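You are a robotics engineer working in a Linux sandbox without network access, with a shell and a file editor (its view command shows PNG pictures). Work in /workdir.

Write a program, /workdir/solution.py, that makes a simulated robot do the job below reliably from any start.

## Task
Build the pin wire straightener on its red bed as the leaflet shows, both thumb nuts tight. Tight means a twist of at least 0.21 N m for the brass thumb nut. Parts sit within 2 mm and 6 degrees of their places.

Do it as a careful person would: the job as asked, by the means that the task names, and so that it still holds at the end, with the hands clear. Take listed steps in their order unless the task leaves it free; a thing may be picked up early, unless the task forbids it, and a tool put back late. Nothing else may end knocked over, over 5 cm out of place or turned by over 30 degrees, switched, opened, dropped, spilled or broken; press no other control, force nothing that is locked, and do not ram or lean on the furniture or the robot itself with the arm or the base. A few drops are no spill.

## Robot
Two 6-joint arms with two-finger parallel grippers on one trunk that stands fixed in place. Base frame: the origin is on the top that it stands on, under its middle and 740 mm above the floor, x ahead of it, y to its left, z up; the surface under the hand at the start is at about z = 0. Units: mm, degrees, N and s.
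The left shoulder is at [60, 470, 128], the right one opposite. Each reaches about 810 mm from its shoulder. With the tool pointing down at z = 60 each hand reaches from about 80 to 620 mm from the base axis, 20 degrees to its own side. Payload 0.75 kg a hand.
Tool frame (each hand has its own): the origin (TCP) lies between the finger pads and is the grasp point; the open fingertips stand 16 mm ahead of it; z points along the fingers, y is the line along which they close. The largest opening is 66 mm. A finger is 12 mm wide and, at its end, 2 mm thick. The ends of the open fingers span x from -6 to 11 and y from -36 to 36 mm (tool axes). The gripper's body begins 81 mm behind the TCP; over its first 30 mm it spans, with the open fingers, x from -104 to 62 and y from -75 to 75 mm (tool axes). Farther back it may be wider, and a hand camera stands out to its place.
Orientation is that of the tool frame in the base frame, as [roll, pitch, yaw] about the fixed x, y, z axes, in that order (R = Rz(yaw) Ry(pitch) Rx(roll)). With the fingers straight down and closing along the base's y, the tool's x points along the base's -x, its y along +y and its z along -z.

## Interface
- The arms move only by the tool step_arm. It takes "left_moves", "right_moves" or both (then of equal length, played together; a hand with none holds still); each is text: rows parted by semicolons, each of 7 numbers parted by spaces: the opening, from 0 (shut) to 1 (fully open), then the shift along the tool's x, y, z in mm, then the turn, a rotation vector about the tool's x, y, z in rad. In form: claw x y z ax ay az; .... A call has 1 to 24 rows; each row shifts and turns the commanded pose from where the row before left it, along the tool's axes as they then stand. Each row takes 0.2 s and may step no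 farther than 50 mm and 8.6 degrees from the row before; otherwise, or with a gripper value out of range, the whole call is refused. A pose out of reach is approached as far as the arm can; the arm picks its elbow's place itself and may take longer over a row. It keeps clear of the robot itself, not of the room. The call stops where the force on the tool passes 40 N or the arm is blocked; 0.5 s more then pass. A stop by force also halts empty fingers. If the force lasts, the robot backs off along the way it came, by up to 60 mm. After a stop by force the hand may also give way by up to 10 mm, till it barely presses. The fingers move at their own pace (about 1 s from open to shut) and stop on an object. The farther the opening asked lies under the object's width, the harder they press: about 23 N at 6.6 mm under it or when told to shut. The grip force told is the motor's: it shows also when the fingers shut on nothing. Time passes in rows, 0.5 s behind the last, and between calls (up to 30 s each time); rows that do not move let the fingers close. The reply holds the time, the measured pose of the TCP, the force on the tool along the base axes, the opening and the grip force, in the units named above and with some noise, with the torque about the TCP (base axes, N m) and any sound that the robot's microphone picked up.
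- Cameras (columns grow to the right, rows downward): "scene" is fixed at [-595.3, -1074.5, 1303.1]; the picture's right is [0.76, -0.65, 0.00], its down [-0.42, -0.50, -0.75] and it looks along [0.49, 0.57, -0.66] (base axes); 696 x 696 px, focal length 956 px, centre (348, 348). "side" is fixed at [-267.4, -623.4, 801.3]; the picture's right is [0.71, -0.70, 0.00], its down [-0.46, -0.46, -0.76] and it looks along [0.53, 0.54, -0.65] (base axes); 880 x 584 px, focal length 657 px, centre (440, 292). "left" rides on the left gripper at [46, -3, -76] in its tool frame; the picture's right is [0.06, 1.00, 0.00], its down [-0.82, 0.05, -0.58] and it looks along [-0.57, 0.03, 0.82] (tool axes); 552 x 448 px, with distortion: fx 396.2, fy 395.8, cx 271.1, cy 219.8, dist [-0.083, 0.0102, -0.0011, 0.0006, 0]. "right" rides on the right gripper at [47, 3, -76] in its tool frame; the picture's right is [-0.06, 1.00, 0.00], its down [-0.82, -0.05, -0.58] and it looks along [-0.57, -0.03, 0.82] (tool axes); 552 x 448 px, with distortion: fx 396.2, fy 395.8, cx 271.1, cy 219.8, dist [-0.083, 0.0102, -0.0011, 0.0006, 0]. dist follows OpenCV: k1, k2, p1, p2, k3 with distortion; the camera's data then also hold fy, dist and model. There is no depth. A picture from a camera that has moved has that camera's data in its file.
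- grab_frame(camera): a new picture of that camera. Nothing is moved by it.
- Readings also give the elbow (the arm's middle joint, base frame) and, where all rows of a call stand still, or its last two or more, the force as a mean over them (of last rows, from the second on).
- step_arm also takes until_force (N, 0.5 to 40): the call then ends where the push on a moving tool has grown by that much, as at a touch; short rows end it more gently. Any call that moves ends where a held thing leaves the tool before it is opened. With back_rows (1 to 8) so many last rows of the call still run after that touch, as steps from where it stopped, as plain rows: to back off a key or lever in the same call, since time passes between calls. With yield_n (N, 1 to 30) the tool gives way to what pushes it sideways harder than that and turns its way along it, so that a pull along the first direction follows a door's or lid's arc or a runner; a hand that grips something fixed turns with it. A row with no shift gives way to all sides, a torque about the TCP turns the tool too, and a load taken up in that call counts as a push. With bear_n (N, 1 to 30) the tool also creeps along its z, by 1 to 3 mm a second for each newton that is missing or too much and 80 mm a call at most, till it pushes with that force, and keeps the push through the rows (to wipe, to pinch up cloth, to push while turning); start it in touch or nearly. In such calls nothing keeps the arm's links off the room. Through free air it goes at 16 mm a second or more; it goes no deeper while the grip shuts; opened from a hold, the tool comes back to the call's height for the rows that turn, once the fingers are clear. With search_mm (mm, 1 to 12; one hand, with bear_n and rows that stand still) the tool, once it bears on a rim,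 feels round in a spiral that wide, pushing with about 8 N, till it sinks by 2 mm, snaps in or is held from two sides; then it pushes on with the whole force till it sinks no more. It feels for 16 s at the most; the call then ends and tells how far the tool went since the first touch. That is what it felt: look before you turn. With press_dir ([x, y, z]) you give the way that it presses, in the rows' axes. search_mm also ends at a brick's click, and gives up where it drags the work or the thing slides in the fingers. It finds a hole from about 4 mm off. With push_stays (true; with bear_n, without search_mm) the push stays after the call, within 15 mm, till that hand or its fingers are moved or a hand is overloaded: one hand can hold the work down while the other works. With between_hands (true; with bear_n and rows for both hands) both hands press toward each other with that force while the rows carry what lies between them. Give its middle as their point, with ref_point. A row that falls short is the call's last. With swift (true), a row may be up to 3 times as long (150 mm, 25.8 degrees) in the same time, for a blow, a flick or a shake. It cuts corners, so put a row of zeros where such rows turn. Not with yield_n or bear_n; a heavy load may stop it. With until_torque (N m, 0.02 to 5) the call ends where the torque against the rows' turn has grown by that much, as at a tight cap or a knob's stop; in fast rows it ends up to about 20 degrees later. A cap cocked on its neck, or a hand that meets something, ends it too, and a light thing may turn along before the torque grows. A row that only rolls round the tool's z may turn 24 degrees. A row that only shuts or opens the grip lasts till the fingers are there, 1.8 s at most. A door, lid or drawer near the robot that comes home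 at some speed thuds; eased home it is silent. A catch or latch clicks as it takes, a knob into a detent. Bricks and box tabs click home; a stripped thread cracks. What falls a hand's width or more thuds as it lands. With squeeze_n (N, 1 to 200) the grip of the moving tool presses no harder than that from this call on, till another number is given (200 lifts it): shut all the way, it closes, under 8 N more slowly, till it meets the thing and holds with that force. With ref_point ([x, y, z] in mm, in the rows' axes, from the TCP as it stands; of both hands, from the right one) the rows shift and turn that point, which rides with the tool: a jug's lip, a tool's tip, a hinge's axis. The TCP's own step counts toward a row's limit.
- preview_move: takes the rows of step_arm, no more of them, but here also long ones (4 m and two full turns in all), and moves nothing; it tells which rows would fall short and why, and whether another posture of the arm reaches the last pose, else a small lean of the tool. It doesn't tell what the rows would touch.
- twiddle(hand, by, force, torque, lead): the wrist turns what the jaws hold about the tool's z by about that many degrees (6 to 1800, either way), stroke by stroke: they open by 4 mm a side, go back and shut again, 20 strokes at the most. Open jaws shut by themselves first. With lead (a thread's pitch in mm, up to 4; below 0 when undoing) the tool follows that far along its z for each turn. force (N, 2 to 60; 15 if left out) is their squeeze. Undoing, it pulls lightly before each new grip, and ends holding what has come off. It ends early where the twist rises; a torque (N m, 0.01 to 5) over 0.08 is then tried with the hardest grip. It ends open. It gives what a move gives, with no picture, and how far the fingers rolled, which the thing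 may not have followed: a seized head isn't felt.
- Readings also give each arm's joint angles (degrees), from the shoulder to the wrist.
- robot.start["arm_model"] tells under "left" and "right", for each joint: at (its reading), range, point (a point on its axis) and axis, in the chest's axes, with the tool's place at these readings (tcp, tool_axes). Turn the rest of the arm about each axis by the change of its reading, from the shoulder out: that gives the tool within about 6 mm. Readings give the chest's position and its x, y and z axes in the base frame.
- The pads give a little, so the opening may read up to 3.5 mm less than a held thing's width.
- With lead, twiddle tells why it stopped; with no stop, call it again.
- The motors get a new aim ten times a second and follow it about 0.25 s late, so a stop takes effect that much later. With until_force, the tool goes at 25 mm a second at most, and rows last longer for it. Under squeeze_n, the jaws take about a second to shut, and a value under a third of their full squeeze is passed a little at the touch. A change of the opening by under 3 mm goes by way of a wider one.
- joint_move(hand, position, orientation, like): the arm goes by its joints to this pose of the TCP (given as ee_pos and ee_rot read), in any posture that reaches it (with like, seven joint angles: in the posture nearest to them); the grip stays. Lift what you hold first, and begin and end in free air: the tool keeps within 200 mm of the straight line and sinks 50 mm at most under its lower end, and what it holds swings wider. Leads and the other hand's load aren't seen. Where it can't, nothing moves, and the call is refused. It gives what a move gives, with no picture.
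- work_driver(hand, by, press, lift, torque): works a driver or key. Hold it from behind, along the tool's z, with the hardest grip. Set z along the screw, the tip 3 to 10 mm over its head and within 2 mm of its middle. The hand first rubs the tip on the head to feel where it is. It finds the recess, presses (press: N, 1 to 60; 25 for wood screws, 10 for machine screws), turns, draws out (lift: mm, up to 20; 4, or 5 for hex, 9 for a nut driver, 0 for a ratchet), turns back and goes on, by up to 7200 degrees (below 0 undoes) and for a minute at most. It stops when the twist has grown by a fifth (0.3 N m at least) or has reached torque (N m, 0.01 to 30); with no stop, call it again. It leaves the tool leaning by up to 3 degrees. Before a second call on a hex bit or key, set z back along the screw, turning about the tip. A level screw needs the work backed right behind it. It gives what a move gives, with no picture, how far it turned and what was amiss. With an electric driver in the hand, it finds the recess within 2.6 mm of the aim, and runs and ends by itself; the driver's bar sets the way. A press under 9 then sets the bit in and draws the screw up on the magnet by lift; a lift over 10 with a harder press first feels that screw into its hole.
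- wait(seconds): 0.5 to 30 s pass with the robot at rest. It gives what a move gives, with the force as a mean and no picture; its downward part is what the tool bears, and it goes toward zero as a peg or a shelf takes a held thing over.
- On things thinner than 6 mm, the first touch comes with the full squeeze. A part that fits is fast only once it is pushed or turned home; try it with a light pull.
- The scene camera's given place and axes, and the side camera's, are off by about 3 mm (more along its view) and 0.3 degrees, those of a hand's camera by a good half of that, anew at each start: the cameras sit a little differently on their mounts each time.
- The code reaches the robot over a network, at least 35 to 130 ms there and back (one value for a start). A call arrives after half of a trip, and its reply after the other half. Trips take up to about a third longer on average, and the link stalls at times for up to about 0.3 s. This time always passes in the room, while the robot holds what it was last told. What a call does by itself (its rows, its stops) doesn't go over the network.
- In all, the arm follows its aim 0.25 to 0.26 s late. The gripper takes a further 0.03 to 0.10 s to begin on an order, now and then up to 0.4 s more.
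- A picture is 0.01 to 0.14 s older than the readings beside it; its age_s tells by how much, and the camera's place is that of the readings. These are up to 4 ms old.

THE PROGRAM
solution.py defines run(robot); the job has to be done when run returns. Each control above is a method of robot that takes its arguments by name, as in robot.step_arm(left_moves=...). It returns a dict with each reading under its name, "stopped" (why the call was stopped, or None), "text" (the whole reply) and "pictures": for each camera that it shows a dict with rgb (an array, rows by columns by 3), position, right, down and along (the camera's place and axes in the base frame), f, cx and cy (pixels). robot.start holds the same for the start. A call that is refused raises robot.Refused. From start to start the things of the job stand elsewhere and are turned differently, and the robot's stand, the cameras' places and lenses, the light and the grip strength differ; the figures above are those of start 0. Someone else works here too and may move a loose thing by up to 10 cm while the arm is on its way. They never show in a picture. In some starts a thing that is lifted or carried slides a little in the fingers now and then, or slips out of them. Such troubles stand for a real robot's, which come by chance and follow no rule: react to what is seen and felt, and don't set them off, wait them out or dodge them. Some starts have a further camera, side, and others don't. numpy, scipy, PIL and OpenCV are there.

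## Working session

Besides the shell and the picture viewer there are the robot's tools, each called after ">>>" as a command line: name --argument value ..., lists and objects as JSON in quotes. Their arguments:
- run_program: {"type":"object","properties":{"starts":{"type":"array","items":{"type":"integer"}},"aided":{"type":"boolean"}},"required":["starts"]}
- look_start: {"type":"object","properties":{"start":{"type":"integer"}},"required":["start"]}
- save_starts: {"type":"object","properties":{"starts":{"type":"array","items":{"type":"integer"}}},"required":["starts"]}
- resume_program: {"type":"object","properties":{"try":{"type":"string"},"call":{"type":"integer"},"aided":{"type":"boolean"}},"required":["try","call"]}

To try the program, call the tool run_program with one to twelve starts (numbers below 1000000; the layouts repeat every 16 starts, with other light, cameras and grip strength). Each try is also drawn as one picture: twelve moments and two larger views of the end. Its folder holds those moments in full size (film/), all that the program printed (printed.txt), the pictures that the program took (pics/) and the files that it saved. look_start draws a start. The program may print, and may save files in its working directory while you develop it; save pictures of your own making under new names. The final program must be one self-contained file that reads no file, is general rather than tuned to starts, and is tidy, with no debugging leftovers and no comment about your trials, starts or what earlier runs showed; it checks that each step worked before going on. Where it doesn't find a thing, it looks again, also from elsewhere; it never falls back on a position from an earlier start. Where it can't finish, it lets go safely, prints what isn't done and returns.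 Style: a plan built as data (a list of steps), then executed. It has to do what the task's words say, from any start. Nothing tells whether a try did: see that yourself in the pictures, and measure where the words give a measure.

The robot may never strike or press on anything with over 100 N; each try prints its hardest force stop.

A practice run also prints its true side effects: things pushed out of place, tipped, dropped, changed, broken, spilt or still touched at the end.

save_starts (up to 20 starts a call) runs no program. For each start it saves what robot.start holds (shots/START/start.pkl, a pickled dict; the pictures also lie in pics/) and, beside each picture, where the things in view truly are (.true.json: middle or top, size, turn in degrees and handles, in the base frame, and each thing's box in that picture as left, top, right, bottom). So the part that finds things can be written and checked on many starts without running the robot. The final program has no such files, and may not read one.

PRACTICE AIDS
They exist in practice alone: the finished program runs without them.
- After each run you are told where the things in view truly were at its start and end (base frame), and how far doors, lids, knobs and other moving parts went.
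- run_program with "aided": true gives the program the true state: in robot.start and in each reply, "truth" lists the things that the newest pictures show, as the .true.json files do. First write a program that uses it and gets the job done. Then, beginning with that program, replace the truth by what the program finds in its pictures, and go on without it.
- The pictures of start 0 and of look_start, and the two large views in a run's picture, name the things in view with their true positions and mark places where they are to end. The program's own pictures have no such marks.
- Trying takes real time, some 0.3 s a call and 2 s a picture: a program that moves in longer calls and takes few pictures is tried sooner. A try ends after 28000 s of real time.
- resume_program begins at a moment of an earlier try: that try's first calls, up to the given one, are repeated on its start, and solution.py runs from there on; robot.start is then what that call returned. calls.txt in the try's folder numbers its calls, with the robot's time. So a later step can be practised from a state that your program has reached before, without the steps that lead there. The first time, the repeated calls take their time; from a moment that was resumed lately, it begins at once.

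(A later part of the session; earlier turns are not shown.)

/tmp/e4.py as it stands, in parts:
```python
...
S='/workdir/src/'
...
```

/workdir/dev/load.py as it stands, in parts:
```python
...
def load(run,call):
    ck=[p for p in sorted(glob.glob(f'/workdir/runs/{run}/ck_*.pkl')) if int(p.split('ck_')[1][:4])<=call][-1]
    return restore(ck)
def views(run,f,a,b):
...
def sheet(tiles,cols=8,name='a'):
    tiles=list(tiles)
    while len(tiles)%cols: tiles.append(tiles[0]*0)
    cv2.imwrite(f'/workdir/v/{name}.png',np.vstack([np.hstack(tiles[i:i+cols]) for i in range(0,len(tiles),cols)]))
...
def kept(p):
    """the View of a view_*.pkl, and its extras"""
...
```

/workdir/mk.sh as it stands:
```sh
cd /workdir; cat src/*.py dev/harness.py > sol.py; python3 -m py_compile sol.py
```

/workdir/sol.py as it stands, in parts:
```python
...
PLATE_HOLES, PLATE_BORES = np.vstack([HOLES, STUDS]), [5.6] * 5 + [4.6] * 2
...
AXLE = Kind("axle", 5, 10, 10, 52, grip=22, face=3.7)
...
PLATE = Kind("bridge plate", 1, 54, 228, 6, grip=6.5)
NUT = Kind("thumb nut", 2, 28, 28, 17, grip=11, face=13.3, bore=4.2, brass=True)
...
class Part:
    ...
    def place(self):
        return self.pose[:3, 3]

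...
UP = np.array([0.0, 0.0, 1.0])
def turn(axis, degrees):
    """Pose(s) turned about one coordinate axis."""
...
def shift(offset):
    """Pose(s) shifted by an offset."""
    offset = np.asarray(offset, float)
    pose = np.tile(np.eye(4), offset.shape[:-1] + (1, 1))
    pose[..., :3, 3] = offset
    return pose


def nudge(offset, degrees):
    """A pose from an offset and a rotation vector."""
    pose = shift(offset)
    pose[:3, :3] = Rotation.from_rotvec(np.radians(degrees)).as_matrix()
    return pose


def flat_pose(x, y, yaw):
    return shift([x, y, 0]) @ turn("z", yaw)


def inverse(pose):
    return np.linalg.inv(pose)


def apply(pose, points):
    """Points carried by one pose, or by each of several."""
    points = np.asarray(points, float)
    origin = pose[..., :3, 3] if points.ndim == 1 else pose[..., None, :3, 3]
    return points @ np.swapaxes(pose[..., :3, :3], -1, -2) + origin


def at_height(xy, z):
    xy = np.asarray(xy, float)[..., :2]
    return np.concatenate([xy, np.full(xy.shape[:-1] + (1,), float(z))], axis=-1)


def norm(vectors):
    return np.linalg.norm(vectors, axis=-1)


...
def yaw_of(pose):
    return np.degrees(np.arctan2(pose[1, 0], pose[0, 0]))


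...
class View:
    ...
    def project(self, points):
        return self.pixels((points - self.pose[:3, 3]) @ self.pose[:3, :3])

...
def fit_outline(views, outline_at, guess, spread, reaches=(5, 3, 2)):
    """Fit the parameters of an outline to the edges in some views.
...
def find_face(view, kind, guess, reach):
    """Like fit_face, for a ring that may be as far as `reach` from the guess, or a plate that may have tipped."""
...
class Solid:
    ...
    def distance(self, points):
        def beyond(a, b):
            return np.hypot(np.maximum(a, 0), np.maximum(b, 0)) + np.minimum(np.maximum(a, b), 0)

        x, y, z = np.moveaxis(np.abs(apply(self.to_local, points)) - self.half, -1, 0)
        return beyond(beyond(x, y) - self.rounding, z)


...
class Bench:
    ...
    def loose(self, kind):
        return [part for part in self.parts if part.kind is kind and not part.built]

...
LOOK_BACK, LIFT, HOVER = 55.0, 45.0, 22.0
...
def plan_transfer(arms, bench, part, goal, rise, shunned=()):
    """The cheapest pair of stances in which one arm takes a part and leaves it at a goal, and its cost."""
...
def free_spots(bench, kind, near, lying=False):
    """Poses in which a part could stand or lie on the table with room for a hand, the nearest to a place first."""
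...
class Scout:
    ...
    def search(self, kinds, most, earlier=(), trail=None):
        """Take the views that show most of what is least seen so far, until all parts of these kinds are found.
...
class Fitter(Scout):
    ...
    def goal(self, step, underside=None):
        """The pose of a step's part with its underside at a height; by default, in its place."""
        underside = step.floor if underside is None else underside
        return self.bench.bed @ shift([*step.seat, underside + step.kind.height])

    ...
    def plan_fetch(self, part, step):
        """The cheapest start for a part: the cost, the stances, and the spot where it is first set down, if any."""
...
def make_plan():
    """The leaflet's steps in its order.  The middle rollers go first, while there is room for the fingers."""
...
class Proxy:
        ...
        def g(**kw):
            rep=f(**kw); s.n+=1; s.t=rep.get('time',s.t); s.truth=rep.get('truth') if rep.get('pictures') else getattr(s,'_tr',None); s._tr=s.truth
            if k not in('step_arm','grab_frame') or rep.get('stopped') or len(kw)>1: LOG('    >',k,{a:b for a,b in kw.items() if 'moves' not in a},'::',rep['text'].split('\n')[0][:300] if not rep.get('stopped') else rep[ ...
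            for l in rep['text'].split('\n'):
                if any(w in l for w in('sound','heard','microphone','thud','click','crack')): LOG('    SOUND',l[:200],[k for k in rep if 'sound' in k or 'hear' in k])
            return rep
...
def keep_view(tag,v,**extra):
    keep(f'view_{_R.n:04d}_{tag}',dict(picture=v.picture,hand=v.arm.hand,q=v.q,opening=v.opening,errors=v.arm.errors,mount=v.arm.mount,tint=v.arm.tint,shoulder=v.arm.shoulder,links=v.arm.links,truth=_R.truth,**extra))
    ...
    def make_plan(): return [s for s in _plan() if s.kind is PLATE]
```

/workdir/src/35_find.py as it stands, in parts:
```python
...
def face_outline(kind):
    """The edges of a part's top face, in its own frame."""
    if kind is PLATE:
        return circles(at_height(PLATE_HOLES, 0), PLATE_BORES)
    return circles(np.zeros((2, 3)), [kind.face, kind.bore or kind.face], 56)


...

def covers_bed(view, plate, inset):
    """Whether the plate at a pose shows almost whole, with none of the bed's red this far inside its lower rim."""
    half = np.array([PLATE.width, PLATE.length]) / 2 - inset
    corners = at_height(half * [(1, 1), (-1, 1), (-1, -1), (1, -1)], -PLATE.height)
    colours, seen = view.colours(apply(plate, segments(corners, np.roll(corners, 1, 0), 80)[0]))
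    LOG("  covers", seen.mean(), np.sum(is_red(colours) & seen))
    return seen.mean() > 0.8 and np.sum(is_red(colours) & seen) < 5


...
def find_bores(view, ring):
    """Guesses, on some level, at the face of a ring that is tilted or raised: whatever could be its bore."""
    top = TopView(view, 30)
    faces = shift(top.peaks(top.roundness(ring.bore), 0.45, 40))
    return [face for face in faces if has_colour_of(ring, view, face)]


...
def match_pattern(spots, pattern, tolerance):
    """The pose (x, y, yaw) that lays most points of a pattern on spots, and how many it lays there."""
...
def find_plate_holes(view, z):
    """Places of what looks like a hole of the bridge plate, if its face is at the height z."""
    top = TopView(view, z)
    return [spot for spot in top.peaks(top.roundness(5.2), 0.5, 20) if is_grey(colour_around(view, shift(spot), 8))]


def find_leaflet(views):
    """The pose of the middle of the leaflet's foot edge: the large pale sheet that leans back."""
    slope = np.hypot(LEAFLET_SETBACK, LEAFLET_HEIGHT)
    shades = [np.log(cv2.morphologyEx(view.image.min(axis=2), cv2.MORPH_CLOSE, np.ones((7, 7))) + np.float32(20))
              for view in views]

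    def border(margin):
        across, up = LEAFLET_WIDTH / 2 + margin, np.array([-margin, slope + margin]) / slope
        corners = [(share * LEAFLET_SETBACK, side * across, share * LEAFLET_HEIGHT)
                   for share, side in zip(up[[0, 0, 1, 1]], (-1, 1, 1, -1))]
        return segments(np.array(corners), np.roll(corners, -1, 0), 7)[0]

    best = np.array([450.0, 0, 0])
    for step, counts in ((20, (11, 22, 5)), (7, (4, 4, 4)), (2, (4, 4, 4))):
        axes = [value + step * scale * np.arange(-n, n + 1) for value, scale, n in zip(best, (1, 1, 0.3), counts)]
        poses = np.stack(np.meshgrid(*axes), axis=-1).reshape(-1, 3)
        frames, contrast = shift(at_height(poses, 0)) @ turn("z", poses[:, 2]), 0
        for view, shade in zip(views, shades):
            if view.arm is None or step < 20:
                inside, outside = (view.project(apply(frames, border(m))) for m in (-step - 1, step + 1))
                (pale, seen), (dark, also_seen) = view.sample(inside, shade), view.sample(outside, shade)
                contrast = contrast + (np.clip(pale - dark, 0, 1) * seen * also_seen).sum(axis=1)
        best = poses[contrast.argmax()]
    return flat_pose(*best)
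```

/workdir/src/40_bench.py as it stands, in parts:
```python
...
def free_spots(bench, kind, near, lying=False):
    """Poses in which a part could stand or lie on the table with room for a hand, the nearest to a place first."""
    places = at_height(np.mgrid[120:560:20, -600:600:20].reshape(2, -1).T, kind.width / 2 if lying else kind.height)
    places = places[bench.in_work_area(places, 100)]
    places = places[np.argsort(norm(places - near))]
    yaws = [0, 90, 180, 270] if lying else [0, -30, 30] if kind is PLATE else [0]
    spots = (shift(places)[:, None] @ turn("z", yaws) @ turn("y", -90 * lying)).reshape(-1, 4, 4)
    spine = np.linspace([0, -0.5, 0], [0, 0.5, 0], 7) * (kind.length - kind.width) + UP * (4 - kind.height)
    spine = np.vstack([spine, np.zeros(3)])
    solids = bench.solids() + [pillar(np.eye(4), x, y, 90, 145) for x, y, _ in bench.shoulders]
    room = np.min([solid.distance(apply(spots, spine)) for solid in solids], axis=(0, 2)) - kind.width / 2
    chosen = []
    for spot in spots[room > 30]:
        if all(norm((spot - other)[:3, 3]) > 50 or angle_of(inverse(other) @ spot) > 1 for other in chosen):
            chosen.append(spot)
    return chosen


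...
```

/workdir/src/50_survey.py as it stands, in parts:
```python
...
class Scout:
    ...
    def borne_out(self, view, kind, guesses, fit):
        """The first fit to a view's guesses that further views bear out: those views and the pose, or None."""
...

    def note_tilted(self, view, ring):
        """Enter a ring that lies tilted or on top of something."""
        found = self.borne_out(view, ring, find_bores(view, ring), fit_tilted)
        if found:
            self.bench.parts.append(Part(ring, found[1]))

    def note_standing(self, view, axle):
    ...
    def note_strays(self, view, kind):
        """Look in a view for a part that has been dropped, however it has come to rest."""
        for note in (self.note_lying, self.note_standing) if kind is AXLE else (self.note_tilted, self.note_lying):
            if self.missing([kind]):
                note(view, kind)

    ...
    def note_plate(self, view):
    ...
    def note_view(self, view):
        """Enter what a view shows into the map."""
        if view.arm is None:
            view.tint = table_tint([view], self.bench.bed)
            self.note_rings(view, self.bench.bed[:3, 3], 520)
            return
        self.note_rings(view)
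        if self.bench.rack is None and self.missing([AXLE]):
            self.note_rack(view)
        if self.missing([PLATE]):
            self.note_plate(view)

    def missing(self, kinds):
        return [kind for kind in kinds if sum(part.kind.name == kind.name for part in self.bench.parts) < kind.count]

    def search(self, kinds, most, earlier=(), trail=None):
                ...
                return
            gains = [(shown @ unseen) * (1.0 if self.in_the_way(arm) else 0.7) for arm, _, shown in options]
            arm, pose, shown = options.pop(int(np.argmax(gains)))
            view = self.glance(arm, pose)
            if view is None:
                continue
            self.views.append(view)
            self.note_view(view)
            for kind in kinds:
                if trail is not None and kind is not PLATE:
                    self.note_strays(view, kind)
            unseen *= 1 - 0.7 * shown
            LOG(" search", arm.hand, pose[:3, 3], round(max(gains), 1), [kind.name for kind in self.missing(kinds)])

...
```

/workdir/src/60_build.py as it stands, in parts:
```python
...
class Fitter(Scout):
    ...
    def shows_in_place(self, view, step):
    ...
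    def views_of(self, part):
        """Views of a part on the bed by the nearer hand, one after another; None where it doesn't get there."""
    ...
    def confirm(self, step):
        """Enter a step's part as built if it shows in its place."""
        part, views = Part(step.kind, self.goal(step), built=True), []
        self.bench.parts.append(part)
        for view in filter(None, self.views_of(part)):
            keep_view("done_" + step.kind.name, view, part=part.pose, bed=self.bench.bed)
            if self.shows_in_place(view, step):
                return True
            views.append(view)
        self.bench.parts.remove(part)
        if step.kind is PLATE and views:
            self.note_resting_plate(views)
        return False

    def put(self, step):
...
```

```bash
cd /workdir && cat src/10_core.py src/15_view.py
```

```text
"""Build the pin wire straightener on its red bed.

The arms' readings are some millimetres and degrees off, so each arm is first calibrated
with its hand camera against the five holes of the bare bed.  Every part is then looked at
just before it is taken, measured again in the fingers, steered over its place by feedback
on the readings, and looked at once more when it has been let go.

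Units are mm and degrees.  Poses are 4 x 4 matrices in the base frame.
"""
import itertools
from dataclasses import dataclass, replace

import cv2
import numpy as np
from scipy.optimize import least_squares
from scipy.spatial.transform import Rotation

# ---------------------------------------------------------------------------------------
# The kit.  Places are given in the bed's frame, whose origin is on the table under its middle.
# ---------------------------------------------------------------------------------------

HOLES = np.array([(17.5, -56), (-17.5, -28), (17.5, 0), (-17.5, 28), (17.5, 56)])
STUDS = np.array([(0.0, -98), (0.0, 98)])
HOLE_RADIUS, HOLE_FLOOR, BED_TOP = 5.1, 6.0, 20.0
POST_TOP, THREAD_START, STUD_TOP = 48.0, 61.5, 68.0
PITCH, HEAD_HEIGHT = 1.25, 10.0  # of the thumb nuts
PLATE_HOLES, PLATE_BORES = np.vstack([HOLES, STUDS]), [5.6] * 5 + [4.6] * 2
RACK_SLOTS = np.array([(0.0, y) for y in (-84, -42, 0, 42, 84)])
RACK_FLOOR, RACK_TOP, STAND_TOP = 8.0, 26.0, 18.0
LEAFLET_WIDTH, LEAFLET_HEIGHT, LEAFLET_SETBACK, LEAFLET_DEPTH = 420.0, 273.0, 130.0, 195.0
# The share of the table that belongs to this kit: beyond it are walls and another kit.
WORK_DEPTH, WORK_LEFT, WORK_RIGHT = 400.0, 610.0, -520.0


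@dataclass(frozen=True)
class Kind:
    """A kind of part.  A part's frame has its origin in the middle of its top face."""
    name: str
    count: int
    width: float
    length: float
    height: float
    grip: float  # how far under the top face the fingertips hold it
    face: float = 0.0  # radius of the top face of a round part
    bore: float = 0.0
    brass: bool = False

    @property
    def barrel(self):
        """The length of a round part's thickest stretch, from its top face on."""
        return HEAD_HEIGHT if self is NUT else self.height

    @property
    def hue(self):
        """Weights of the logarithms of red, green and blue that tell the part from the table."""
        return np.array([0, 1, -1] if self.brass else [-1, 0, 1])


AXLE = Kind("axle", 5, 10, 10, 52, grip=22, face=3.7)
SPACER = Kind("spacer", 5, 19, 19, 9, grip=8, face=9.4, bore=5.5, brass=True)
ROLLER = Kind("roller", 5, 36, 36, 18, grip=17, face=17.8, bore=5.5)
PLATE = Kind("bridge plate", 1, 54, 228, 6, grip=6.5)
NUT = Kind("thumb nut", 2, 28, 28, 17, grip=11, face=13.3, bore=4.2, brass=True)
UPTURNED_NUT = replace(NUT, grip=16, face=8.05, bore=4.55)  # lying on its head, with its collar up
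RINGS = (SPACER, ROLLER, NUT, UPTURNED_NUT)


@dataclass(eq=False)
class Part:
    kind: Kind
    pose: np.ndarray
    quality: float = 1.0
    built: bool = False

    @property
    def place(self):
        return self.pose[:3, 3]

    @property
    def foot(self):
        return apply(self.pose, -UP * self.kind.height)

    @property
    def lying(self):
        """Whether an axle lies on its side or a ring on its rim.  The part's x then points upward."""
        return self.pose[2, 2] < (0.9 if self.kind is AXLE else 0.5)

    @property
    def tumbled(self):
        """Whether an axle has fallen over, or a ring lies otherwise than flat on the table."""
        if self.kind in RINGS:
            return self.pose[2, 2] < 0.997 or abs(self.place[2] - self.kind.height) > 3
        return self.lying

    def swap_ends(self):
        self.pose = self.pose @ shift(-UP * self.kind.height) @ turn("x", 180)


class Trouble(Exception):
    """An attempt went wrong; the step may be tried again."""


MISHAPS = (Trouble, ValueError, cv2.error)  # a fit to a poor picture may also fail in its numbers


# ---------------------------------------------------------------------------------------
# Geometry
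# ---------------------------------------------------------------------------------------

UP = np.array([0.0, 0.0, 1.0])


def turn(axis, degrees):
    """Pose(s) turned about one coordinate axis."""
    angle = np.radians(degrees)
    i = "xyz".index(axis)
    j, k = (i + 1) % 3, (i + 2) % 3
    pose = np.zeros(np.shape(angle) + (4, 4))
    pose[..., i, i] = pose[..., 3, 3] = 1
    pose[..., j, j] = pose[..., k, k] = np.cos(angle)
    pose[..., k, j], pose[..., j, k] = np.sin(angle), -np.sin(angle)
    return pose


def shift(offset):
    """Pose(s) shifted by an offset."""
    offset = np.asarray(offset, float)
    pose = np.tile(np.eye(4), offset.shape[:-1] + (1, 1))
    pose[..., :3, 3] = offset
    return pose


def nudge(offset, degrees):
    """A pose from an offset and a rotation vector."""
    pose = shift(offset)
    pose[:3, :3] = Rotation.from_rotvec(np.radians(degrees)).as_matrix()
    return pose


def flat_pose(x, y, yaw):
    return shift([x, y, 0]) @ turn("z", yaw)


def inverse(pose):
    return np.linalg.inv(pose)


def apply(pose, points):
    """Points carried by one pose, or by each of several."""
    points = np.asarray(points, float)
    origin = pose[..., :3, 3] if points.ndim == 1 else pose[..., None, :3, 3]
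    return points @ np.swapaxes(pose[..., :3, :3], -1, -2) + origin


def at_height(xy, z):
    xy = np.asarray(xy, float)[..., :2]
    return np.concatenate([xy, np.full(xy.shape[:-1] + (1,), float(z))], axis=-1)


def norm(vectors):
    return np.linalg.norm(vectors, axis=-1)


def angle_of(pose):
    """How far a pose is turned, in degrees."""
    cosine = (np.trace(pose[..., :3, :3], axis1=-2, axis2=-1) - 1) / 2
    return np.degrees(np.arccos(np.clip(cosine, -1, 1)))


def yaw_of(pose):
    return np.degrees(np.arctan2(pose[1, 0], pose[0, 0]))


def tool_pose(place, yaw, lean=0.0, point=(0, 0, 0)):
    """The tool pointing down, leaning towards the heading `yaw`, with its `point` at `place`."""
    attitude = turn("z", yaw) @ turn("y", 180 - np.asarray(lean, float))
    return shift(place) @ attitude @ shift(-np.asarray(point, float))


# ---------------------------------------------------------------------------------------
# Pictures
# ---------------------------------------------------------------------------------------

FINGER_TIP = 16.5


def camera_pose(picture):
    pose = shift(picture["position"])
    axes = np.column_stack([picture["right"], picture["down"], picture["along"]])
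    pose[:3, :3] = Rotation.from_matrix(axes).as_matrix()
    return pose


def finger_points(opening, back, end=(-2.5, 9.5)):
    """Points on both fingers' outlines, at these distances behind their tips (tool frame)."""
    back = np.asarray(back, float)
    flare = np.minimum(back, 62)
    low, high = np.minimum(end[0], -2.5 - 0.18 * flare), np.maximum(end[1], 9.5 + 0.3 * flare)
    thick = 2.5 + 0.33 * flare
    points = [np.column_stack([low + across * (high - low), opening / 2 + deep * thick, FINGER_TIP - back])
              for across in np.linspace(0, 1, 4) for deep in (0, 1)]
    return np.array([np.vstack(points) * [1, sign, 1] for sign in (1, -1)])


class View:
    """A picture with its camera.  A hand camera's pose follows its arm's calibration."""

    def __init__(self, picture, arm=None, q=None, opening=None):
        self.picture, self.arm, self.q, self.opening = picture, arm, q, opening
        self.image = cv2.GaussianBlur(picture["rgb"], (0, 0), 0.6)
        self.focal = np.array([picture["f"], picture.get("fy", picture["f"])])
        self.centre = np.array([picture["cx"], picture["cy"]])
        self.distortion = np.array(picture.get("dist", np.zeros(5)), float)
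        self.clear = np.full(self.image.shape[:2], 255, np.uint8)
        self.tint = np.ones(3)  # the table's colour in this camera
        self.update()

    def update(self):
        if self.arm is None:
            self.pose = camera_pose(self.picture)
            return
        self.tool, self.tint = self.arm.pose_at(self.q), self.arm.tint
        self.pose = self.tool @ self.arm.camera_in_tool()
        self.clear[:] = 255
        for finger in finger_points(self.opening, [0, 25, 50, 62]):
            local = apply(inverse(self.arm.camera_in_tool()), finger)
            outline = cv2.convexHull(self.pixels(local).astype(np.int32))
            cv2.fillConvexPoly(self.clear, outline, 0)
            cv2.polylines(self.clear, [outline], True, 0, 7)

    def pixels(self, local):
        """Pixels of points in the camera's frame."""
        xy = local[..., :2] / np.maximum(local[..., 2:], 1.0)
        x, y = np.moveaxis(xy, -1, 0)
        k1, k2, p1, p2, _ = self.distortion
        r2 = np.minimum(x * x + y * y, 2.0)
        skew = np.stack([2 * p1 * x * y + p2 * (r2 + 2 * x * x), p1 * (r2 + 2 * y * y) + 2 * p2 * x * y], axis=-1)
        return (xy * (1 + k1 * r2 + k2 * r2 * r2)[..., None] + np.clip(skew, -0.01, 0.01)) * self.focal + self.centre

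    def project(self, points):
        return self.pixels((points - self.pose[:3, 3]) @ self.pose[:3, :3])

    def on_level(self, pixels, z):
        """Where the rays of pixels meet the height z."""
        flat = (np.reshape(pixels, (-1, 1, 2)) - self.centre) / self.focal
        flat = cv2.undistortPoints(flat, np.eye(3), self.distortion).reshape(-1, 2)
        rays = at_height(flat, 1) @ self.pose[:3, :3].T
        return self.pose[:3, 3] + rays * ((z - self.pose[2, 3]) / np.minimum(rays[:, 2:], -1e-3))

    def across_ray(self, place, miss):
        """The part of a small shift of a place that shows in the picture."""
        ray = place - self.pose[:3, 3]
        return miss - ray * (miss @ ray) / (ray @ ray)

    def sample(self, pixels, image=None):
        """Colours at pixels, and whether each is in the picture and clear of the fingers."""
        image = self.image.astype(np.float32) if image is None else image
        shape = np.shape(pixels)[:-1]
        grid = np.clip(np.reshape(pixels, (shape[0], -1, 2)), -9, 9999).astype(np.float32)
        colours = cv2.remap(image, grid, None, cv2.INTER_LINEAR)
        seen = cv2.remap(self.clear, grid, None, cv2.INTER_LINEAR) == 255
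        return colours.reshape(shape + image.shape[2:]), seen.reshape(shape)

    def shows(self, poses, points):
        """How well this camera would show each point from each of some poses, from 0 to 1."""
        local = apply(inverse(poses), points)
        _, seen = self.sample(self.pixels(local), self.clear)
        return seen * (local[..., 2] > 50) * np.clip((520 - norm(local)) / 170, 0, 1)

    def colours(self, points):
        return self.sample(self.project(points))

    def tones(self, points):
        """Like colours, as logarithms of their shares of the table's."""
        colours, seen = self.colours(points)
        return np.log((colours + 6) / self.tint), seen


def is_red(colours):
    red, green, blue = np.moveaxis(colours.astype(np.float32), -1, 0)
    return (red > 1.75 * green) & (red > 1.75 * blue) & (red > 35)


def table_tint(views, bed):
    """The colour that the table around the bed has in some views of one camera."""
    grid = apply(bed, at_height(np.mgrid[-200:160:10, -250:251:10].reshape(2, -1).T, 0))
    samples = [view.colours(grid) for view in views]
    colours = np.vstack([colours[seen & ~is_red(colours)] + 1 for colours, seen in samples])
    return np.median(colours / colours[:, 1:2], axis=0) if len(colours) else np.ones(3)


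def circle(radius, z=0.0, count=48):
    """An outline: points on a level circle, and a second point just beyond each."""
    angles = np.linspace(0, 2 * np.pi, count, endpoint=False) + np.array([[0], [0.01]])
    return np.stack([radius * np.cos(angles), radius * np.sin(angles), np.full_like(angles, z)], axis=-1)


def find_edges(view, outline, reach):
    """The strongest edge within `reach` pixels across each point of an outline."""
    pixels, beyond = view.project(outline)
    normals = (beyond - pixels)[:, ::-1] * [1, -1]
    normals /= norm(normals)[:, None] + 1e-12
    offsets = np.arange(-reach - 1, reach + 1.01, 0.5)
    colours, seen = view.sample(pixels[:, None] + offsets[:, None] * normals[:, None])
    slope = norm(colours[:, 2:] - colours[:, :-2])
    peak, rows = slope[:, 1:-1].argmax(axis=1) + 1, np.arange(len(pixels))
    before, top, after = (slope[rows, peak + i] for i in (-1, 0, 1))
    offset = offsets[peak + 1] + 0.25 * (before - after) / np.minimum(before - 2 * top + after, -1e-6)
    seen = seen.all(axis=1)
    return pixels + offset[:, None] * normals, normals, seen & (top > 3) & (top >= np.maximum(before, after)), seen


def fit_outline(views, outline_at, guess, spread, reaches=(5, 3, 2)):
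    """Fit the parameters of an outline to the edges in some views.

    Gives the parameters and the share of the visible outline that lies on an edge.
    """
    guess = best = np.array(guess, float)
    for reach in reaches:
        edges = [find_edges(view, outline_at(best), reach) for view in views]

        def misses(values):
            points = outline_at(values)[0]
            return np.concatenate([((view.project(points) - pixels) * normals).sum(axis=1)[found]
                                   for view, (pixels, normals, found, _) in zip(views, edges)])

        for _ in range(3):
            miss = misses(best)
            slopes = np.column_stack([(misses(best + step) - miss) / 1e-3 for step in np.diag(spread) * 1e-3])
            weights = 1 / (1 + (miss / (0.25 * reach)) ** 2) ** 2
            hessian = (slopes.T * weights) @ slopes + np.eye(len(best))
            best = best - spread * np.linalg.solve(hessian, slopes.T @ (weights * miss) + (best - guess) / spread)
    visible = sum(seen.sum() for *_, seen in edges)
    scale = views[0].focal[0] / norm(outline_at(best)[0].mean(axis=0) - views[0].pose[:3, 3])
    return best, (np.abs(misses(best)) < max(0.9, 0.45 * scale)).sum() / max(visible, 0.4 * len(edges[0][3]))
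```

```bash
cd /workdir && ./mk.sh && cat > dev/pl1.py <<'EOF'
from load import *
tiles=[]
for run,a,b,p in (('031_start99',127,137,(409,-277,20)),('031_start100',103,113,(407,-203,17)),('031_start101',111,120,(340,-130,17)),('031_start102',124,133,(359,-218,15))):
    f=load(run,a); V=views(run,f,a,b)
    print(run,list(V))
    for c in list(V)[:2]:
        t=cv2.resize(V[c].picture['rgb'][...,::-1],None,fx=.85,fy=.85); cv2.putText(t,f'{run} {c}',(3,13),0,.5,(0,255,255),1); tiles.append(t)
sheet(tiles,4)
EOF
cd dev && python3 pl1.py
```

```text
031_start99 [131, 134, 137]
031_start100 [107, 110, 113]
031_start101 [116, 120]
031_start102 [129, 133]
```

View /workdir/v/a.png

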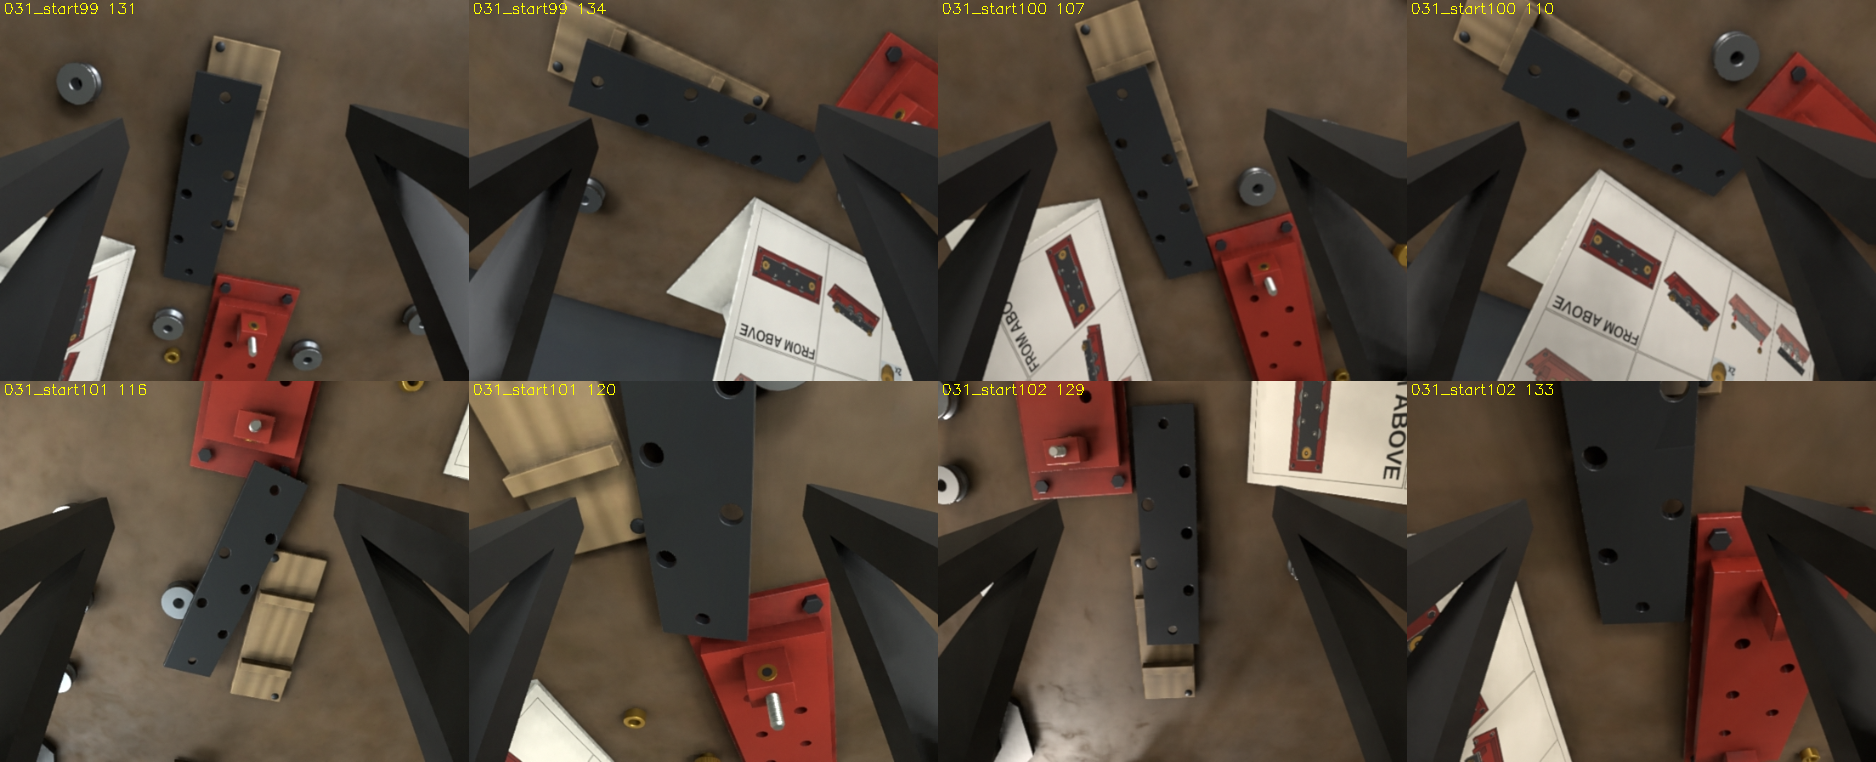

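```bash
cd /workdir && cp -r src old/src_031 && cat > dev/pl2.py <<'EOF'
from load import *
import time
f=load('031_start98',92)
step=[s for s in make_plan() if s.kind is PLATE][0]
if not f.bench.loose(PLATE): f.bench.parts.append(Part(PLATE,f.bench.stand@shift(UP*24)))
part=f.bench.loose(PLATE)[0]; goal=f.goal(step)
print(f.bench.bed[:2,3],[(p.kind.name[:3],p.place[:2].round()) for p in f.bench.parts])
def show():
    t=time.time(); S=free_spots(f.bench,PLATE,(goal[:3,3]+part.place)/2); print(len(S))
    for i,spot in enumerate(S):
        on=plan_transfer(f.arms,f.bench,Part(PLATE,spot),goal,step.rise)[1]
        if on<1e9:
            c=plan_transfer(f.arms,f.bench,part,spot,LIFT)[1]
            print(i,spot[:2,3],round(yaw_of(spot)),round(on),c)
    print(time.time()-t)
print('direct',plan_transfer(f.arms,f.bench,part,goal,step.rise)[1])
show()
f.bench.parts=[p for p in f.bench.parts if p.kind in(NUT,PLATE)]
print('nuts only; direct',plan_transfer(f.arms,f.bench,part,goal,step.rise)[1]); show()
EOF
cd dev && python3 pl2.py; ls ../runs/031_start99/pics | head -12
```

```text
[326.2   58.75] [('spa', array([455.,  45.])), ('spa', array([454., 100.])), ('rol', array([258., 199.])), ('spa', array([247., -42.])), ('spa', array([103., 202.])), ('rol', array([177., -14.])), ('rol', array([ 274., -153.])), ('rol', array([ 301., -220.])), ('thu', array([ 94., -92.])), ('thu', array([284., 390.])), ('spa', array([252., 492.])), ('rol', array([ 243., -310.])), ('axl', array([376., 254.])), ('axl', array([376., 296.])), ('axl', array([376., 338.])), ('axl', array([376., 380.])), ('axl', array([376., 422.])), ('bri', array([ 395., -232.]))]
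direct inf
22
7 [180. 160.] 0 10 inf
8 [180. 220.] 0 10 inf
9 [540. 380.] 30 16 inf
10 [500. 440.] -30 12 inf
11 [500. 440.] 30 11 inf
12 [460. 460.] 0 11 inf
13 [520. 460.] 0 11 inf
14 [460. 480.] 30 11 inf
15 [540. 480.] -30 12 inf
16 [540. 480.] 30 11 inf
17 [420. 520.] 30 11 inf
18 [460. 520.] 0 11 inf
19 [500. 520.] -30 12 inf
20 [500. 520.] 30 11 inf
21 [520. 520.] 0 11 inf
1.2549927234649658
nuts only; direct inf
52
1 [220. -80.] 0 18 10.392443143021097
4 [220. -20.] 0 12 10.3523919709218
5 [200. -80.] 30 18 10.80172112492171
9 [220.  40.] 0 10 14.519040372919845
10 [180. -20.] 30 11 10.730811507032122
18 [220. 100.] 0 10 inf
19 [160.  40.] 0 10 12.92984984490288
20 [160.  40.] 30 10 13.656076168223844
23 [160.  60.] -30 11 15.05059926826662
27 [160. 100.] 0 10 19.384659642936207
28 [160. 100.] 30 10 22.419921851478506
29 [220. 160.] 0 10 inf
30 [160. 120.] -30 11 inf
32 [200. 180.] -30 11 inf
33 [160. 160.] 0 10 inf
34 [160. 160.] 30 10 inf
35 [220. 220.] 0 10 inf
36 [120. 160.] -30 11 inf
37 [220. 240.] -30 11 inf
38 [160. 220.] -30 11 inf
39 [540. 380.] 30 16 inf
40 [500. 440.] -30 12 inf
41 [500. 440.] 30 11 inf
42 [460. 460.] 0 11 inf
43 [520. 460.] 0 11 inf
44 [460. 480.] 30 11 inf
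45 [540. 480.] -30 12 inf
46 [540. 480.] 30 11 inf
47 [420. 520.] 30 11 inf
48 [460. 520.] 0 11 inf
49 [500. 520.] -30 12 inf
50 [500. 520.] 30 11 inf
51 [520. 520.] 0 11 inf
2.3560423851013184
000_left.json
000_left.png
000_right.json
000_right.png
000_scene.json
000_scene.png
000_side.json
000_side.png
001_scene.json
001_scene.png
002_side.json
002_side.png
```

```bash
cd /workdir && cat > dev/pl3.py <<'EOF'
from load import *
import sys
run,call=sys.argv[1],int(sys.argv[2])
f=load(run,call)
step=[s for s in make_plan() if s.kind is PLATE][0]
f.bench.parts=[Part(PLATE,f.bench.stand@shift(UP*24))]
part=f.bench.parts[0]; goal=f.goal(step)
good=[]
solids=f.bench.solids()
spine=np.linspace([0,-.5,0],[0,.5,0],7)*174+UP*-2
for x in range(120,260,20):
  for y in range(-160,220,20):
    for yaw in (0,30,-30):
        spot=shift([x,y,6])@turn('z',yaw)
        room=min(s.distance(apply(spot,spine)).min() for s in solids)-27
        if room<12: continue
        on=plan_transfer(f.arms,f.bench,Part(PLATE,spot),goal,step.rise)[1]
        if on<45 and plan_transfer(f.arms,f.bench,part,spot,LIFT)[1]<70: good.append((room,apply(spot,spine)[:,:2],(x,y,yaw)))
print(run,f.bench.bed[:2,3],len(good),sum(g[0]>30 for g in good))
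R=np.array([g[0] for g in good]); S=np.array([g[1] for g in good])
rng=np.random.default_rng(0); P=np.c_[rng.uniform(90,480,40000),f.bench.bed[1,3]+rng.uniform(-420,450,40000),np.full(40000,5)]
P=P[np.min([s.distance(P) for s in solids],axis=0)>30][:8000].reshape(-1,2,3)[...,:2]
d=norm(P[:,:,None,None]-S[None,None]).min(axis=(1,3))-27-14
for m in (30,20,12): print(m,np.mean(~((d>m)&(R>m)).any(axis=1)))
EOF
cd dev && (python3 pl3.py 031_start98 92 & python3 pl3.py 031_start101 92 & python3 pl3.py 031_start109 130 & wait)
```

```text
031_start98 [326.2   58.75] 148 118
30 0.015
20 0.00025
12 0.0
031_start101 [323.08 109.97] 155 115
30 0.02025
20 0.001
12 0.00025
031_start109 [325.82 214.11] 188 156
30 0.00225
20 0.0
12 0.0
```

```bash
cd /workdir && python3 - <<'EOF'
import re
def sub(path,a,b):
    s=open(path).read(); assert s.count(a)==1,(path,a,s.count(a)); open(path,'w').write(s.replace(a,b))
sub('src/40_bench.py',"    for spot in spots[room > 30]:","    for spot in spots[room > (20 if kind is PLATE else 30)]:")
sub('src/35_find.py','''def find_leaflet(views):''','''def find_hole_patterns(view):
    """Level guesses at a plate that is tilted or raised: whatever could be a good part of its holes."""
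    matches = [(z, *match_pattern(np.reshape(find_plate_holes(view, z), (-1, 3)), PLATE_HOLES, 5))
               for z in (12, 28, 44, 60, 76)]
    return [shift(UP * z) @ flat_pose(*pose) for z, pose, count in sorted(matches, key=lambda m: -m[2]) if count >= 4]


def fit_plate(views, plate, guess):
    """Fit the plate, at any height and tilt, to the holes that some views show near those of a guess.

    Gives its pose and the share of its edges that were found.
    """
    def moved(v):
        return guess @ nudge(v[:3], v[3:])

    def misses(v):
        holes = apply(moved(v), at_height(PLATE_HOLES, 0))
        gaps = [view.project(np.array(spots)) - view.project(holes)[:, None] for view, spots in found if spots]
        return np.concatenate([gap[range(len(holes)), norm(gap).argmin(axis=1)].ravel() for gap in gaps] + [v / 20])

    found = [(view, find_plate_holes(view, guess[2, 3])) for view in views]
    rough = least_squares(misses, np.zeros(6), loss="cauchy", f_scale=4).x
    values, support = fit_outline(views, lambda v: apply(moved(v), face_outline(plate)), rough, np.full(6, 3.0))
    # The axles in their rollers make the same pattern, but with red between them.
    return moved(values), support * all(covers_bed(view, moved(values), 8, 0) for view in views)


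def find_leaflet(views):''')
sub('src/35_find.py','''def covers_bed(view, plate, inset):
    """Whether the plate at a pose shows almost whole, with none of the bed's red this far inside its lower rim."""''','''def covers_bed(view, plate, inset, share=0.8):
    """Whether a share of the plate at a pose is in view, with none of the bed's red this far inside its lower rim."""''')
sub('src/35_find.py',"return seen.mean() > 0.8 and","return seen.mean() >= share and")
sub('src/50_survey.py','''    def note_tilted(self, view, ring):
        """Enter a ring that lies tilted or on top of something."""
        found = self.borne_out(view, ring, find_bores(view, ring), fit_tilted)
        if found:
            self.bench.parts.append(Part(ring, found[1]))
''','''    def note_tilted(self, view, kind):
        """Enter a ring or the plate that may lie tilted or on top of something."""
        guesses, fit = (find_hole_patterns(view), fit_plate) if kind is PLATE else (find_bores(view, kind), fit_tilted)
        found = self.borne_out(view, kind, guesses, fit)
        if found:
            self.bench.parts.append(Part(kind, found[1]))
''')
sub('src/50_survey.py','''        for note in (self.note_lying, self.note_standing) if kind is AXLE else (self.note_tilted, self.note_lying):
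            if self.missing([kind]):''','''        notes = {AXLE: [self.note_lying, self.note_standing], PLATE: [self.note_tilted]}
        for note in notes.get(kind, [self.note_tilted, self.note_lying]):
            if self.missing([kind]):''')
sub('src/50_survey.py','''        if self.missing([PLATE]):
            self.note_plate(view)''','''        if self.bench.stand is None and self.missing([PLATE]):
            self.note_plate(view)''')
sub('src/50_survey.py','''            for kind in kinds:
                if trail is not None and kind is not PLATE:
                    self.note_strays(view, kind)''','''            for kind in kinds if trail is not None else []:
                self.note_strays(view, kind)''')
sub('src/60_build.py','''        self.bench.parts.append(part)
        for view in filter(None, self.views_of(part)):
            keep_view("done_" + step.kind.name, view, part=part.pose, bed=self.bench.bed)
            if self.shows_in_place(view, step):
                return True
            views.append(view)
        self.bench.parts.remove(part)
        if step.kind is PLATE and views:''','''        self.bench.parts.append(part)
        try:
            for view in filter(None, self.views_of(part)):
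                keep_view("done_" + step.kind.name, view, part=part.pose, bed=self.bench.bed)
                if self.shows_in_place(view, step):
                    self.bench.parts.append(replace(part, built=True))
                    return True
                views.append(view)
        finally:
            self.bench.parts.remove(part)
        if step.kind is PLATE and views:''')
sub('src/60_build.py','''        part, views = Part(step.kind, self.goal(step), built=True), []''','''        part, views = Part(step.kind, self.goal(step)), []''')
sub('src/60_build.py','''        """Enter a step's part as built if it shows in its place."""''','''        """Enter a step's part as built if it shows in its place.  Meanwhile the hands keep clear of that place."""''')
EOF
./mk.sh; ls runs/031_start99/pics | grep -c true; python3 - <<'EOF'
import pickle
v=pickle.load(open('/workdir/runs/031_start101/view_0120_look_bridge plate.pkl','rb'))
print([t for t in v['truth'] if 'bridge' in t['name'] or 'stand' in t['name'] or 'bed' in t['name']])
EOF
```

```text
0
[{'name': 'black bridge plate', 'centre': [340.0, -130.0, 17.0], 'size': [228.0, 54.0, 6.0], 'yaw': -102.0, 'tilt': 12, 'foot_top_z': [7.0, 26.0]}]
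```

```bash
cd /workdir && cat > dev/pl4.py <<'EOF'
from load import *
import re,time
from multiprocessing import Pool
def one(n):
    run=f'031_start{n}'; out=open(f'/workdir/runs/{run}/out.txt').read(); m=re.search(r"\[(\d+) \d+\] TRUTH .*'centre': (\[.*?\]).*'yaw': (\S+), 'tilt': (\d+)",out)
    if not m: return ''
    a=int(m.group(1)); f=load(run,a); V=views(run,f,a,a+13); L=[f'{run} truth {m.group(2)} {m.group(3)} tilt {m.group(4)}']
    cs=list(V)[:3]
    for c in cs:
        t=time.time(); G=find_hole_patterns(V[c])
        if not G: L.append(f'   {c} no guess'); continue
        for g in G[:2]:
            for vs in ([V[c]],[V[c]]+[V[k] for k in cs if k!=c]):
                p,s=fit_plate(vs,PLATE,g); L.append(f'   {c} n{len(G)} z{g[2,3]:.0f} v{len(vs)} {p[:3,3].round(1)} yaw {yaw_of(p):.1f} n {np.degrees(p[:2,2]).round(1)} s {s:.2f} t {time.time()-t:.1f}')
            if s>.6: break
    return '\n'.join(L)
if __name__=='__main__':
    cv2.setNumThreads(1)
    print('\n'.join(map(one,(96,99,100,101,102,103,108,109))))
EOF
cd dev && python3 pl4.py
```

```text
031_start96 truth [352.0, -282.0, 21.0] -92.0 tilt 0
   114 n3 z12 v1 [ 355.3 -280.4   23.6] yaw -1.9 n [-0.2 -0.2] s 0.97 t 0.4
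   114 n3 z12 v2 [ 355.3 -281.5   21.1] yaw -2.0 n [0.1 0.5] s 0.71 t 0.6
   118 n1 z28 v1 [ 355.4 -280.7   25.3] yaw -2.0 n [-0.6  0.3] s 0.88 t 0.4
   118 n1 z28 v2 [ 355.5 -280.    24.3] yaw -2.0 n [-0.2 -0.2] s 0.95 t 0.6
031_start99 truth [409.0, -277.0, 20.0] -90.0 tilt 9
   131 n2 z12 v1 [ 414.2 -276.3   22.9] yaw -0.5 n [-0.2  8.5] s 0.86 t 0.4
   131 n2 z12 v3 [ 414.2 -276.5   23.5] yaw -0.6 n [-0.2  8.6] s 0.87 t 0.7
   134 n3 z12 v1 [ 414.2 -276.5   23.6] yaw -0.7 n [0.4 8.7] s 0.88 t 0.4
   134 n3 z12 v3 [ 414.2 -276.5   23.5] yaw -0.6 n [-0.2  8.6] s 0.87 t 0.7
   137 n2 z12 v1 [ 414.  -275.9   21.6] yaw -0.6 n [0.2 8.2] s 0.80 t 0.4
   137 n2 z12 v3 [ 414.2 -276.5   23.5] yaw -0.6 n [-0.2  8.6] s 0.87 t 0.7
031_start100 truth [407.0, -203.0, 17.0] -90.0 tilt 7
   107 n2 z12 v1 [ 410.8 -206.9   19.1] yaw -0.5 n [0.8 7.1] s 0.72 t 0.4
   107 n2 z12 v3 [ 411.6 -207.3   20.1] yaw -0.5 n [-0.   7.2] s 0.78 t 0.7
   110 n3 z12 v1 [ 411.9 -207.1   19.6] yaw -0.5 n [0.3 7.1] s 0.89 t 0.4
   110 n3 z12 v3 [ 411.6 -207.3   20.1] yaw -0.5 n [-0.   7.2] s 0.78 t 0.7
   113 n2 z12 v1 [ 411.2 -206.4   17.1] yaw -0.3 n [0.3 6.5] s 0.75 t 0.4
   113 n2 z12 v3 [ 411.6 -207.3   20.1] yaw -0.5 n [-0.1  7.2] s 0.78 t 0.6
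031_start101 truth [340.0, -130.0, 17.0] -102.0 tilt 12
   116 n2 z12 v1 [ 333.5 -130.7   20.2] yaw -12.1 n [11.4 -2. ] s 0.93 t 0.4
   116 n2 z12 v3 [ 333.5 -130.2   21. ] yaw -12.0 n [11.2 -2.1] s 0.82 t 0.7
   120 n2 z12 v1 [ 335.7 -127.     9.7] yaw -9.7 n [14.2 -6.8] s 0.47 t 0.4
   120 n2 z12 v3 [ 333.5 -130.2   20.9] yaw -12.0 n [11.2 -2.1] s 0.90 t 0.6
   124 n3 z12 v1 [ 333.9 -130.5   19.9] yaw -12.1 n [11.3 -1.9] s 0.96 t 0.4
   124 n3 z12 v3 [ 333.5 -130.2   20.9] yaw -12.0 n [11.3 -2.1] s 0.82 t 0.6
031_start102 truth [359.0, -218.0, 15.0] -91.0 tilt 6
   129 n3 z12 v1 [ 361.7 -217.    14.2] yaw 0.1 n [-9.9  4.7] s 0.85 t 0.4
   129 n3 z12 v2 [ 361.7 -216.4   16.7] yaw -0.4 n [0.4 5.5] s 0.71 t 0.5
   133 n1 z12 v1 [ 364.8 -211.6   -0.1] yaw 1.4 n [11.5 -0.7] s 0.38 t 0.4
   133 n1 z12 v2 [ 361.7 -216.4   16.8] yaw -0.4 n [0.2 5.6] s 0.80 t 0.5
031_start103 truth [353.0, -186.0, 21.0] -90.0 tilt 0
   130 n3 z12 v1 [ 366.2 -186.9   24.2] yaw -0.4 n [ 0.  -0.5] s 0.94 t 0.4
   130 n3 z12 v2 [ 366.  -186.6   24.5] yaw -0.5 n [0.4 0.1] s 0.89 t 0.5
   133 n1 z28 v1 [ 365.8 -185.5   21.8] yaw -0.6 n [ 0.2 -0.8] s 0.91 t 0.4
   133 n1 z28 v2 [ 366.  -186.6   24.6] yaw -0.5 n [0.1 0.2] s 0.93 t 0.5
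031_start108 truth [409.0, -257.0, 18.0] -90.0 tilt 7
   106 n3 z12 v1 [ 415.9 -253.4   19.1] yaw 0.0 n [0.4 6.6] s 0.88 t 0.4
   106 n3 z12 v3 [ 415.4 -253.4   20.1] yaw -0.1 n [0.  7.3] s 0.91 t 0.6
   109 n2 z12 v1 [ 415.3 -253.3   20.5] yaw -0.1 n [0.2 7.2] s 0.96 t 0.4
   109 n2 z12 v3 [ 415.4 -253.4   20.1] yaw -0.1 n [0.1 7.3] s 0.91 t 0.6
   112 n1 z12 v1 [ 415.4 -253.2   19.7] yaw -0.2 n [-0.1  7.1] s 0.99 t 0.4
   112 n1 z12 v3 [ 415.4 -253.4   20.1] yaw -0.1 n [0.1 7.3] s 0.96 t 0.6
031_start109 truth [255.0, -34.0, 6.0] -91.0 tilt 6
   141 n2 z12 v1 [252.7 -30.7   7.3] yaw -0.9 n [-3.5  1. ] s 0.90 t 0.4
   141 n2 z12 v3 [252.1 -30.1   9.4] yaw -0.7 n [-6.6 -0.1] s 0.87 t 0.6
   144 n2 z12 v1 [252.3 -29.5   7.2] yaw -0.4 n [-5.4 -0.6] s 0.96 t 0.4
   144 n2 z12 v3 [252.1 -30.2   9.5] yaw -0.6 n [-6.6 -0.1] s 0.87 t 0.6
   147 n2 z12 v1 [251.5 -30.    7.8] yaw -0.3 n [-6.5  0.3] s 0.93 t 0.4
   147 n2 z12 v3 [252.1 -30.2   9.5] yaw -0.7 n [-6.6 -0.1] s 0.87 t 0.6
```

```bash
cd /workdir && cat > dev/pl5.py <<'EOF'
from load import *
import re,time
step=[s for s in make_plan() if s.kind is PLATE][0]
for n in (99,100,101,102,108,109):
    run=f'031_start{n}'; out=open(f'/workdir/runs/{run}/out.txt').read(); a=int(re.search(r"\[(\d+) \d+\] TRUTH",out).group(1))
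    f=load(run,a); V=views(run,f,a,a+13); cs=list(V)[:3]; vs=[V[c] for c in cs]
    p,s=fit_plate(vs,PLATE,find_hole_patterns(vs[0])[0])
    f.bench.parts=[q for q in f.bench.parts if q.kind is NUT]+[Part(PLATE,p)]
    for arm in f.arms: arm.held=None
    cost,st,spot=f.plan_fetch(f.bench.parts[-1],step)
    print(n,p[:3,3].round(1),round(s,2),round(cost,1),st and st[0].arm.hand,None if spot is None else spot[:2,3],[((inverse(p)@find_face(v,PLATE,p,14)[0])[:3,3].round(1),round(find_face(v,PLATE,p,14)[1],2)) for v in vs[1:]])
best=[]
for d in sorted(glob.glob('/workdir/runs/030_start*')):
    for path in sorted(glob.glob(d+'/view_*done_roller*'))[-2:]+sorted(glob.glob(d+'/view_*done_axle*'))[-1:]+sorted(glob.glob(d+'/view_*hover_roller*'))[-1:]:
        v,x=kept(path); G=find_hole_patterns(v)
        best.append((len(G),round(max([fit_plate([v],PLATE,g)[1] for g in G],default=0),2)))
print(best)
for d in sorted(glob.glob('/workdir/runs/031_start*')):
    for path in sorted(glob.glob(d+'/view_*done_bridge*'))[:1]:
        v,x=kept(path); G=find_hole_patterns(v); R=[fit_plate([v],PLATE,g) for g in G]
        print(path.split('/')[-2],[(apply(inverse(x['bed']),p[:3,3]).round(1),round(s,2)) for p,s in R][:2])
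EOF
cd dev && python3 pl5.py
```

```text
99 [ 414.2 -276.5   23.5] 0.87 12.5 right None [(array([-0. , -0.1,  0.1]), np.float64(0.88)), (array([-0.1, -0. , -0.2]), np.float64(0.88))]
100 [ 411.6 -207.3   20.1] 0.78 16.9 right None [(array([0.1, 0. , 0.1]), np.float64(0.94)), (array([-0.1, -0.3, -0. ]), np.float64(0.88))]
101 [ 333.5 -130.2   21. ] 0.82 21.9 right [200. -20.] [(array([-0.2,  0.7, -0.6]), np.float64(0.9)), (array([ 0.4,  0.2, -0. ]), np.float64(0.97))]
102 [ 361.7 -216.4   16.7] 0.71 10.6 right None [(array([-0.1,  0.1,  0. ]), np.float64(0.84))]
108 [ 415.4 -253.4   20.1] 0.91 12.9 right None [(array([-0.2, -0. ,  0.4]), np.float64(0.98)), (array([-0. , -0.1,  0.1]), np.float64(0.99))]
109 [252.1 -30.1   9.4] 0.87 13.9 left None [(array([-0. ,  0.3, -0.7]), np.float64(0.98)), (array([-0.3,  0. , -0.6]), np.float64(0.97))]
[(0, 0), (0, 0), (0, 0), (0, 0), (0, 0), (0, 0), (0, 0), (0, 0), (0, 0), (1, np.float64(0.0)), (0, 0), (0, 0), (0, 0), (0, 0), (0, 0), (0, 0), (0, 0), (0, 0), (0, 0), (0, 0), (0, 0), (0, 0), (0, 0), (0, 0), (1, np.float64(0.0)), (0, 0), (0, 0), (0, 0), (0, 0), (0, 0), (0, 0), (0, 0), (2, np.float64(0.0)), (0, 0), (0, 0), (0, 0), (0, 0), (1, np.float64(0.0)), (0, 0), (0, 0), (2, np.float64(0.0)), (0, 0), (0, 0), (0, 0), (0, 0), (0, 0), (0, 0), (0, 0)]
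031_start102 [(array([  2.1, -28.4,  61.3]), np.float64(0.54)), (array([ 2.2, -0.6, 64.6]), np.float64(0.85))]
031_start103 [(array([-2.1,  0.2, 64.5]), np.float64(0.88)), (array([-2.1,  0.2, 64.5]), np.float64(0.87))]
031_start106 [(array([ 1.7, -0.6, 64.5]), np.float64(0.88)), (array([ 1.8, -0.6, 64.4]), np.float64(0.89))]
031_start107 [(array([-0.9,  0.4, 54.4]), np.float64(0.0)), (array([-0.7,  0.4, 54.1]), np.float64(0.0))]
031_start108 [(array([ -1.1, -28.4,  61.3]), np.float64(0.56)), (array([-2.1, -0.5, 64.5]), np.float64(0.91))]
031_start109 [(array([ 0.9,  0.1, 64.2]), np.float64(0.87)), (array([ 0.9,  0.1, 64.2]), np.float64(0.87))]
031_start96 [(array([-1.7, -0.8, 64.5]), np.float64(0.0)), (array([-1.6, -0.8, 64.4]), np.float64(0.89))]
031_start97 [(array([-0. ,  0.2, 53.6]), np.float64(0.81)), (array([-0.1,  0.2, 53.8]), np.float64(0.82))]
```

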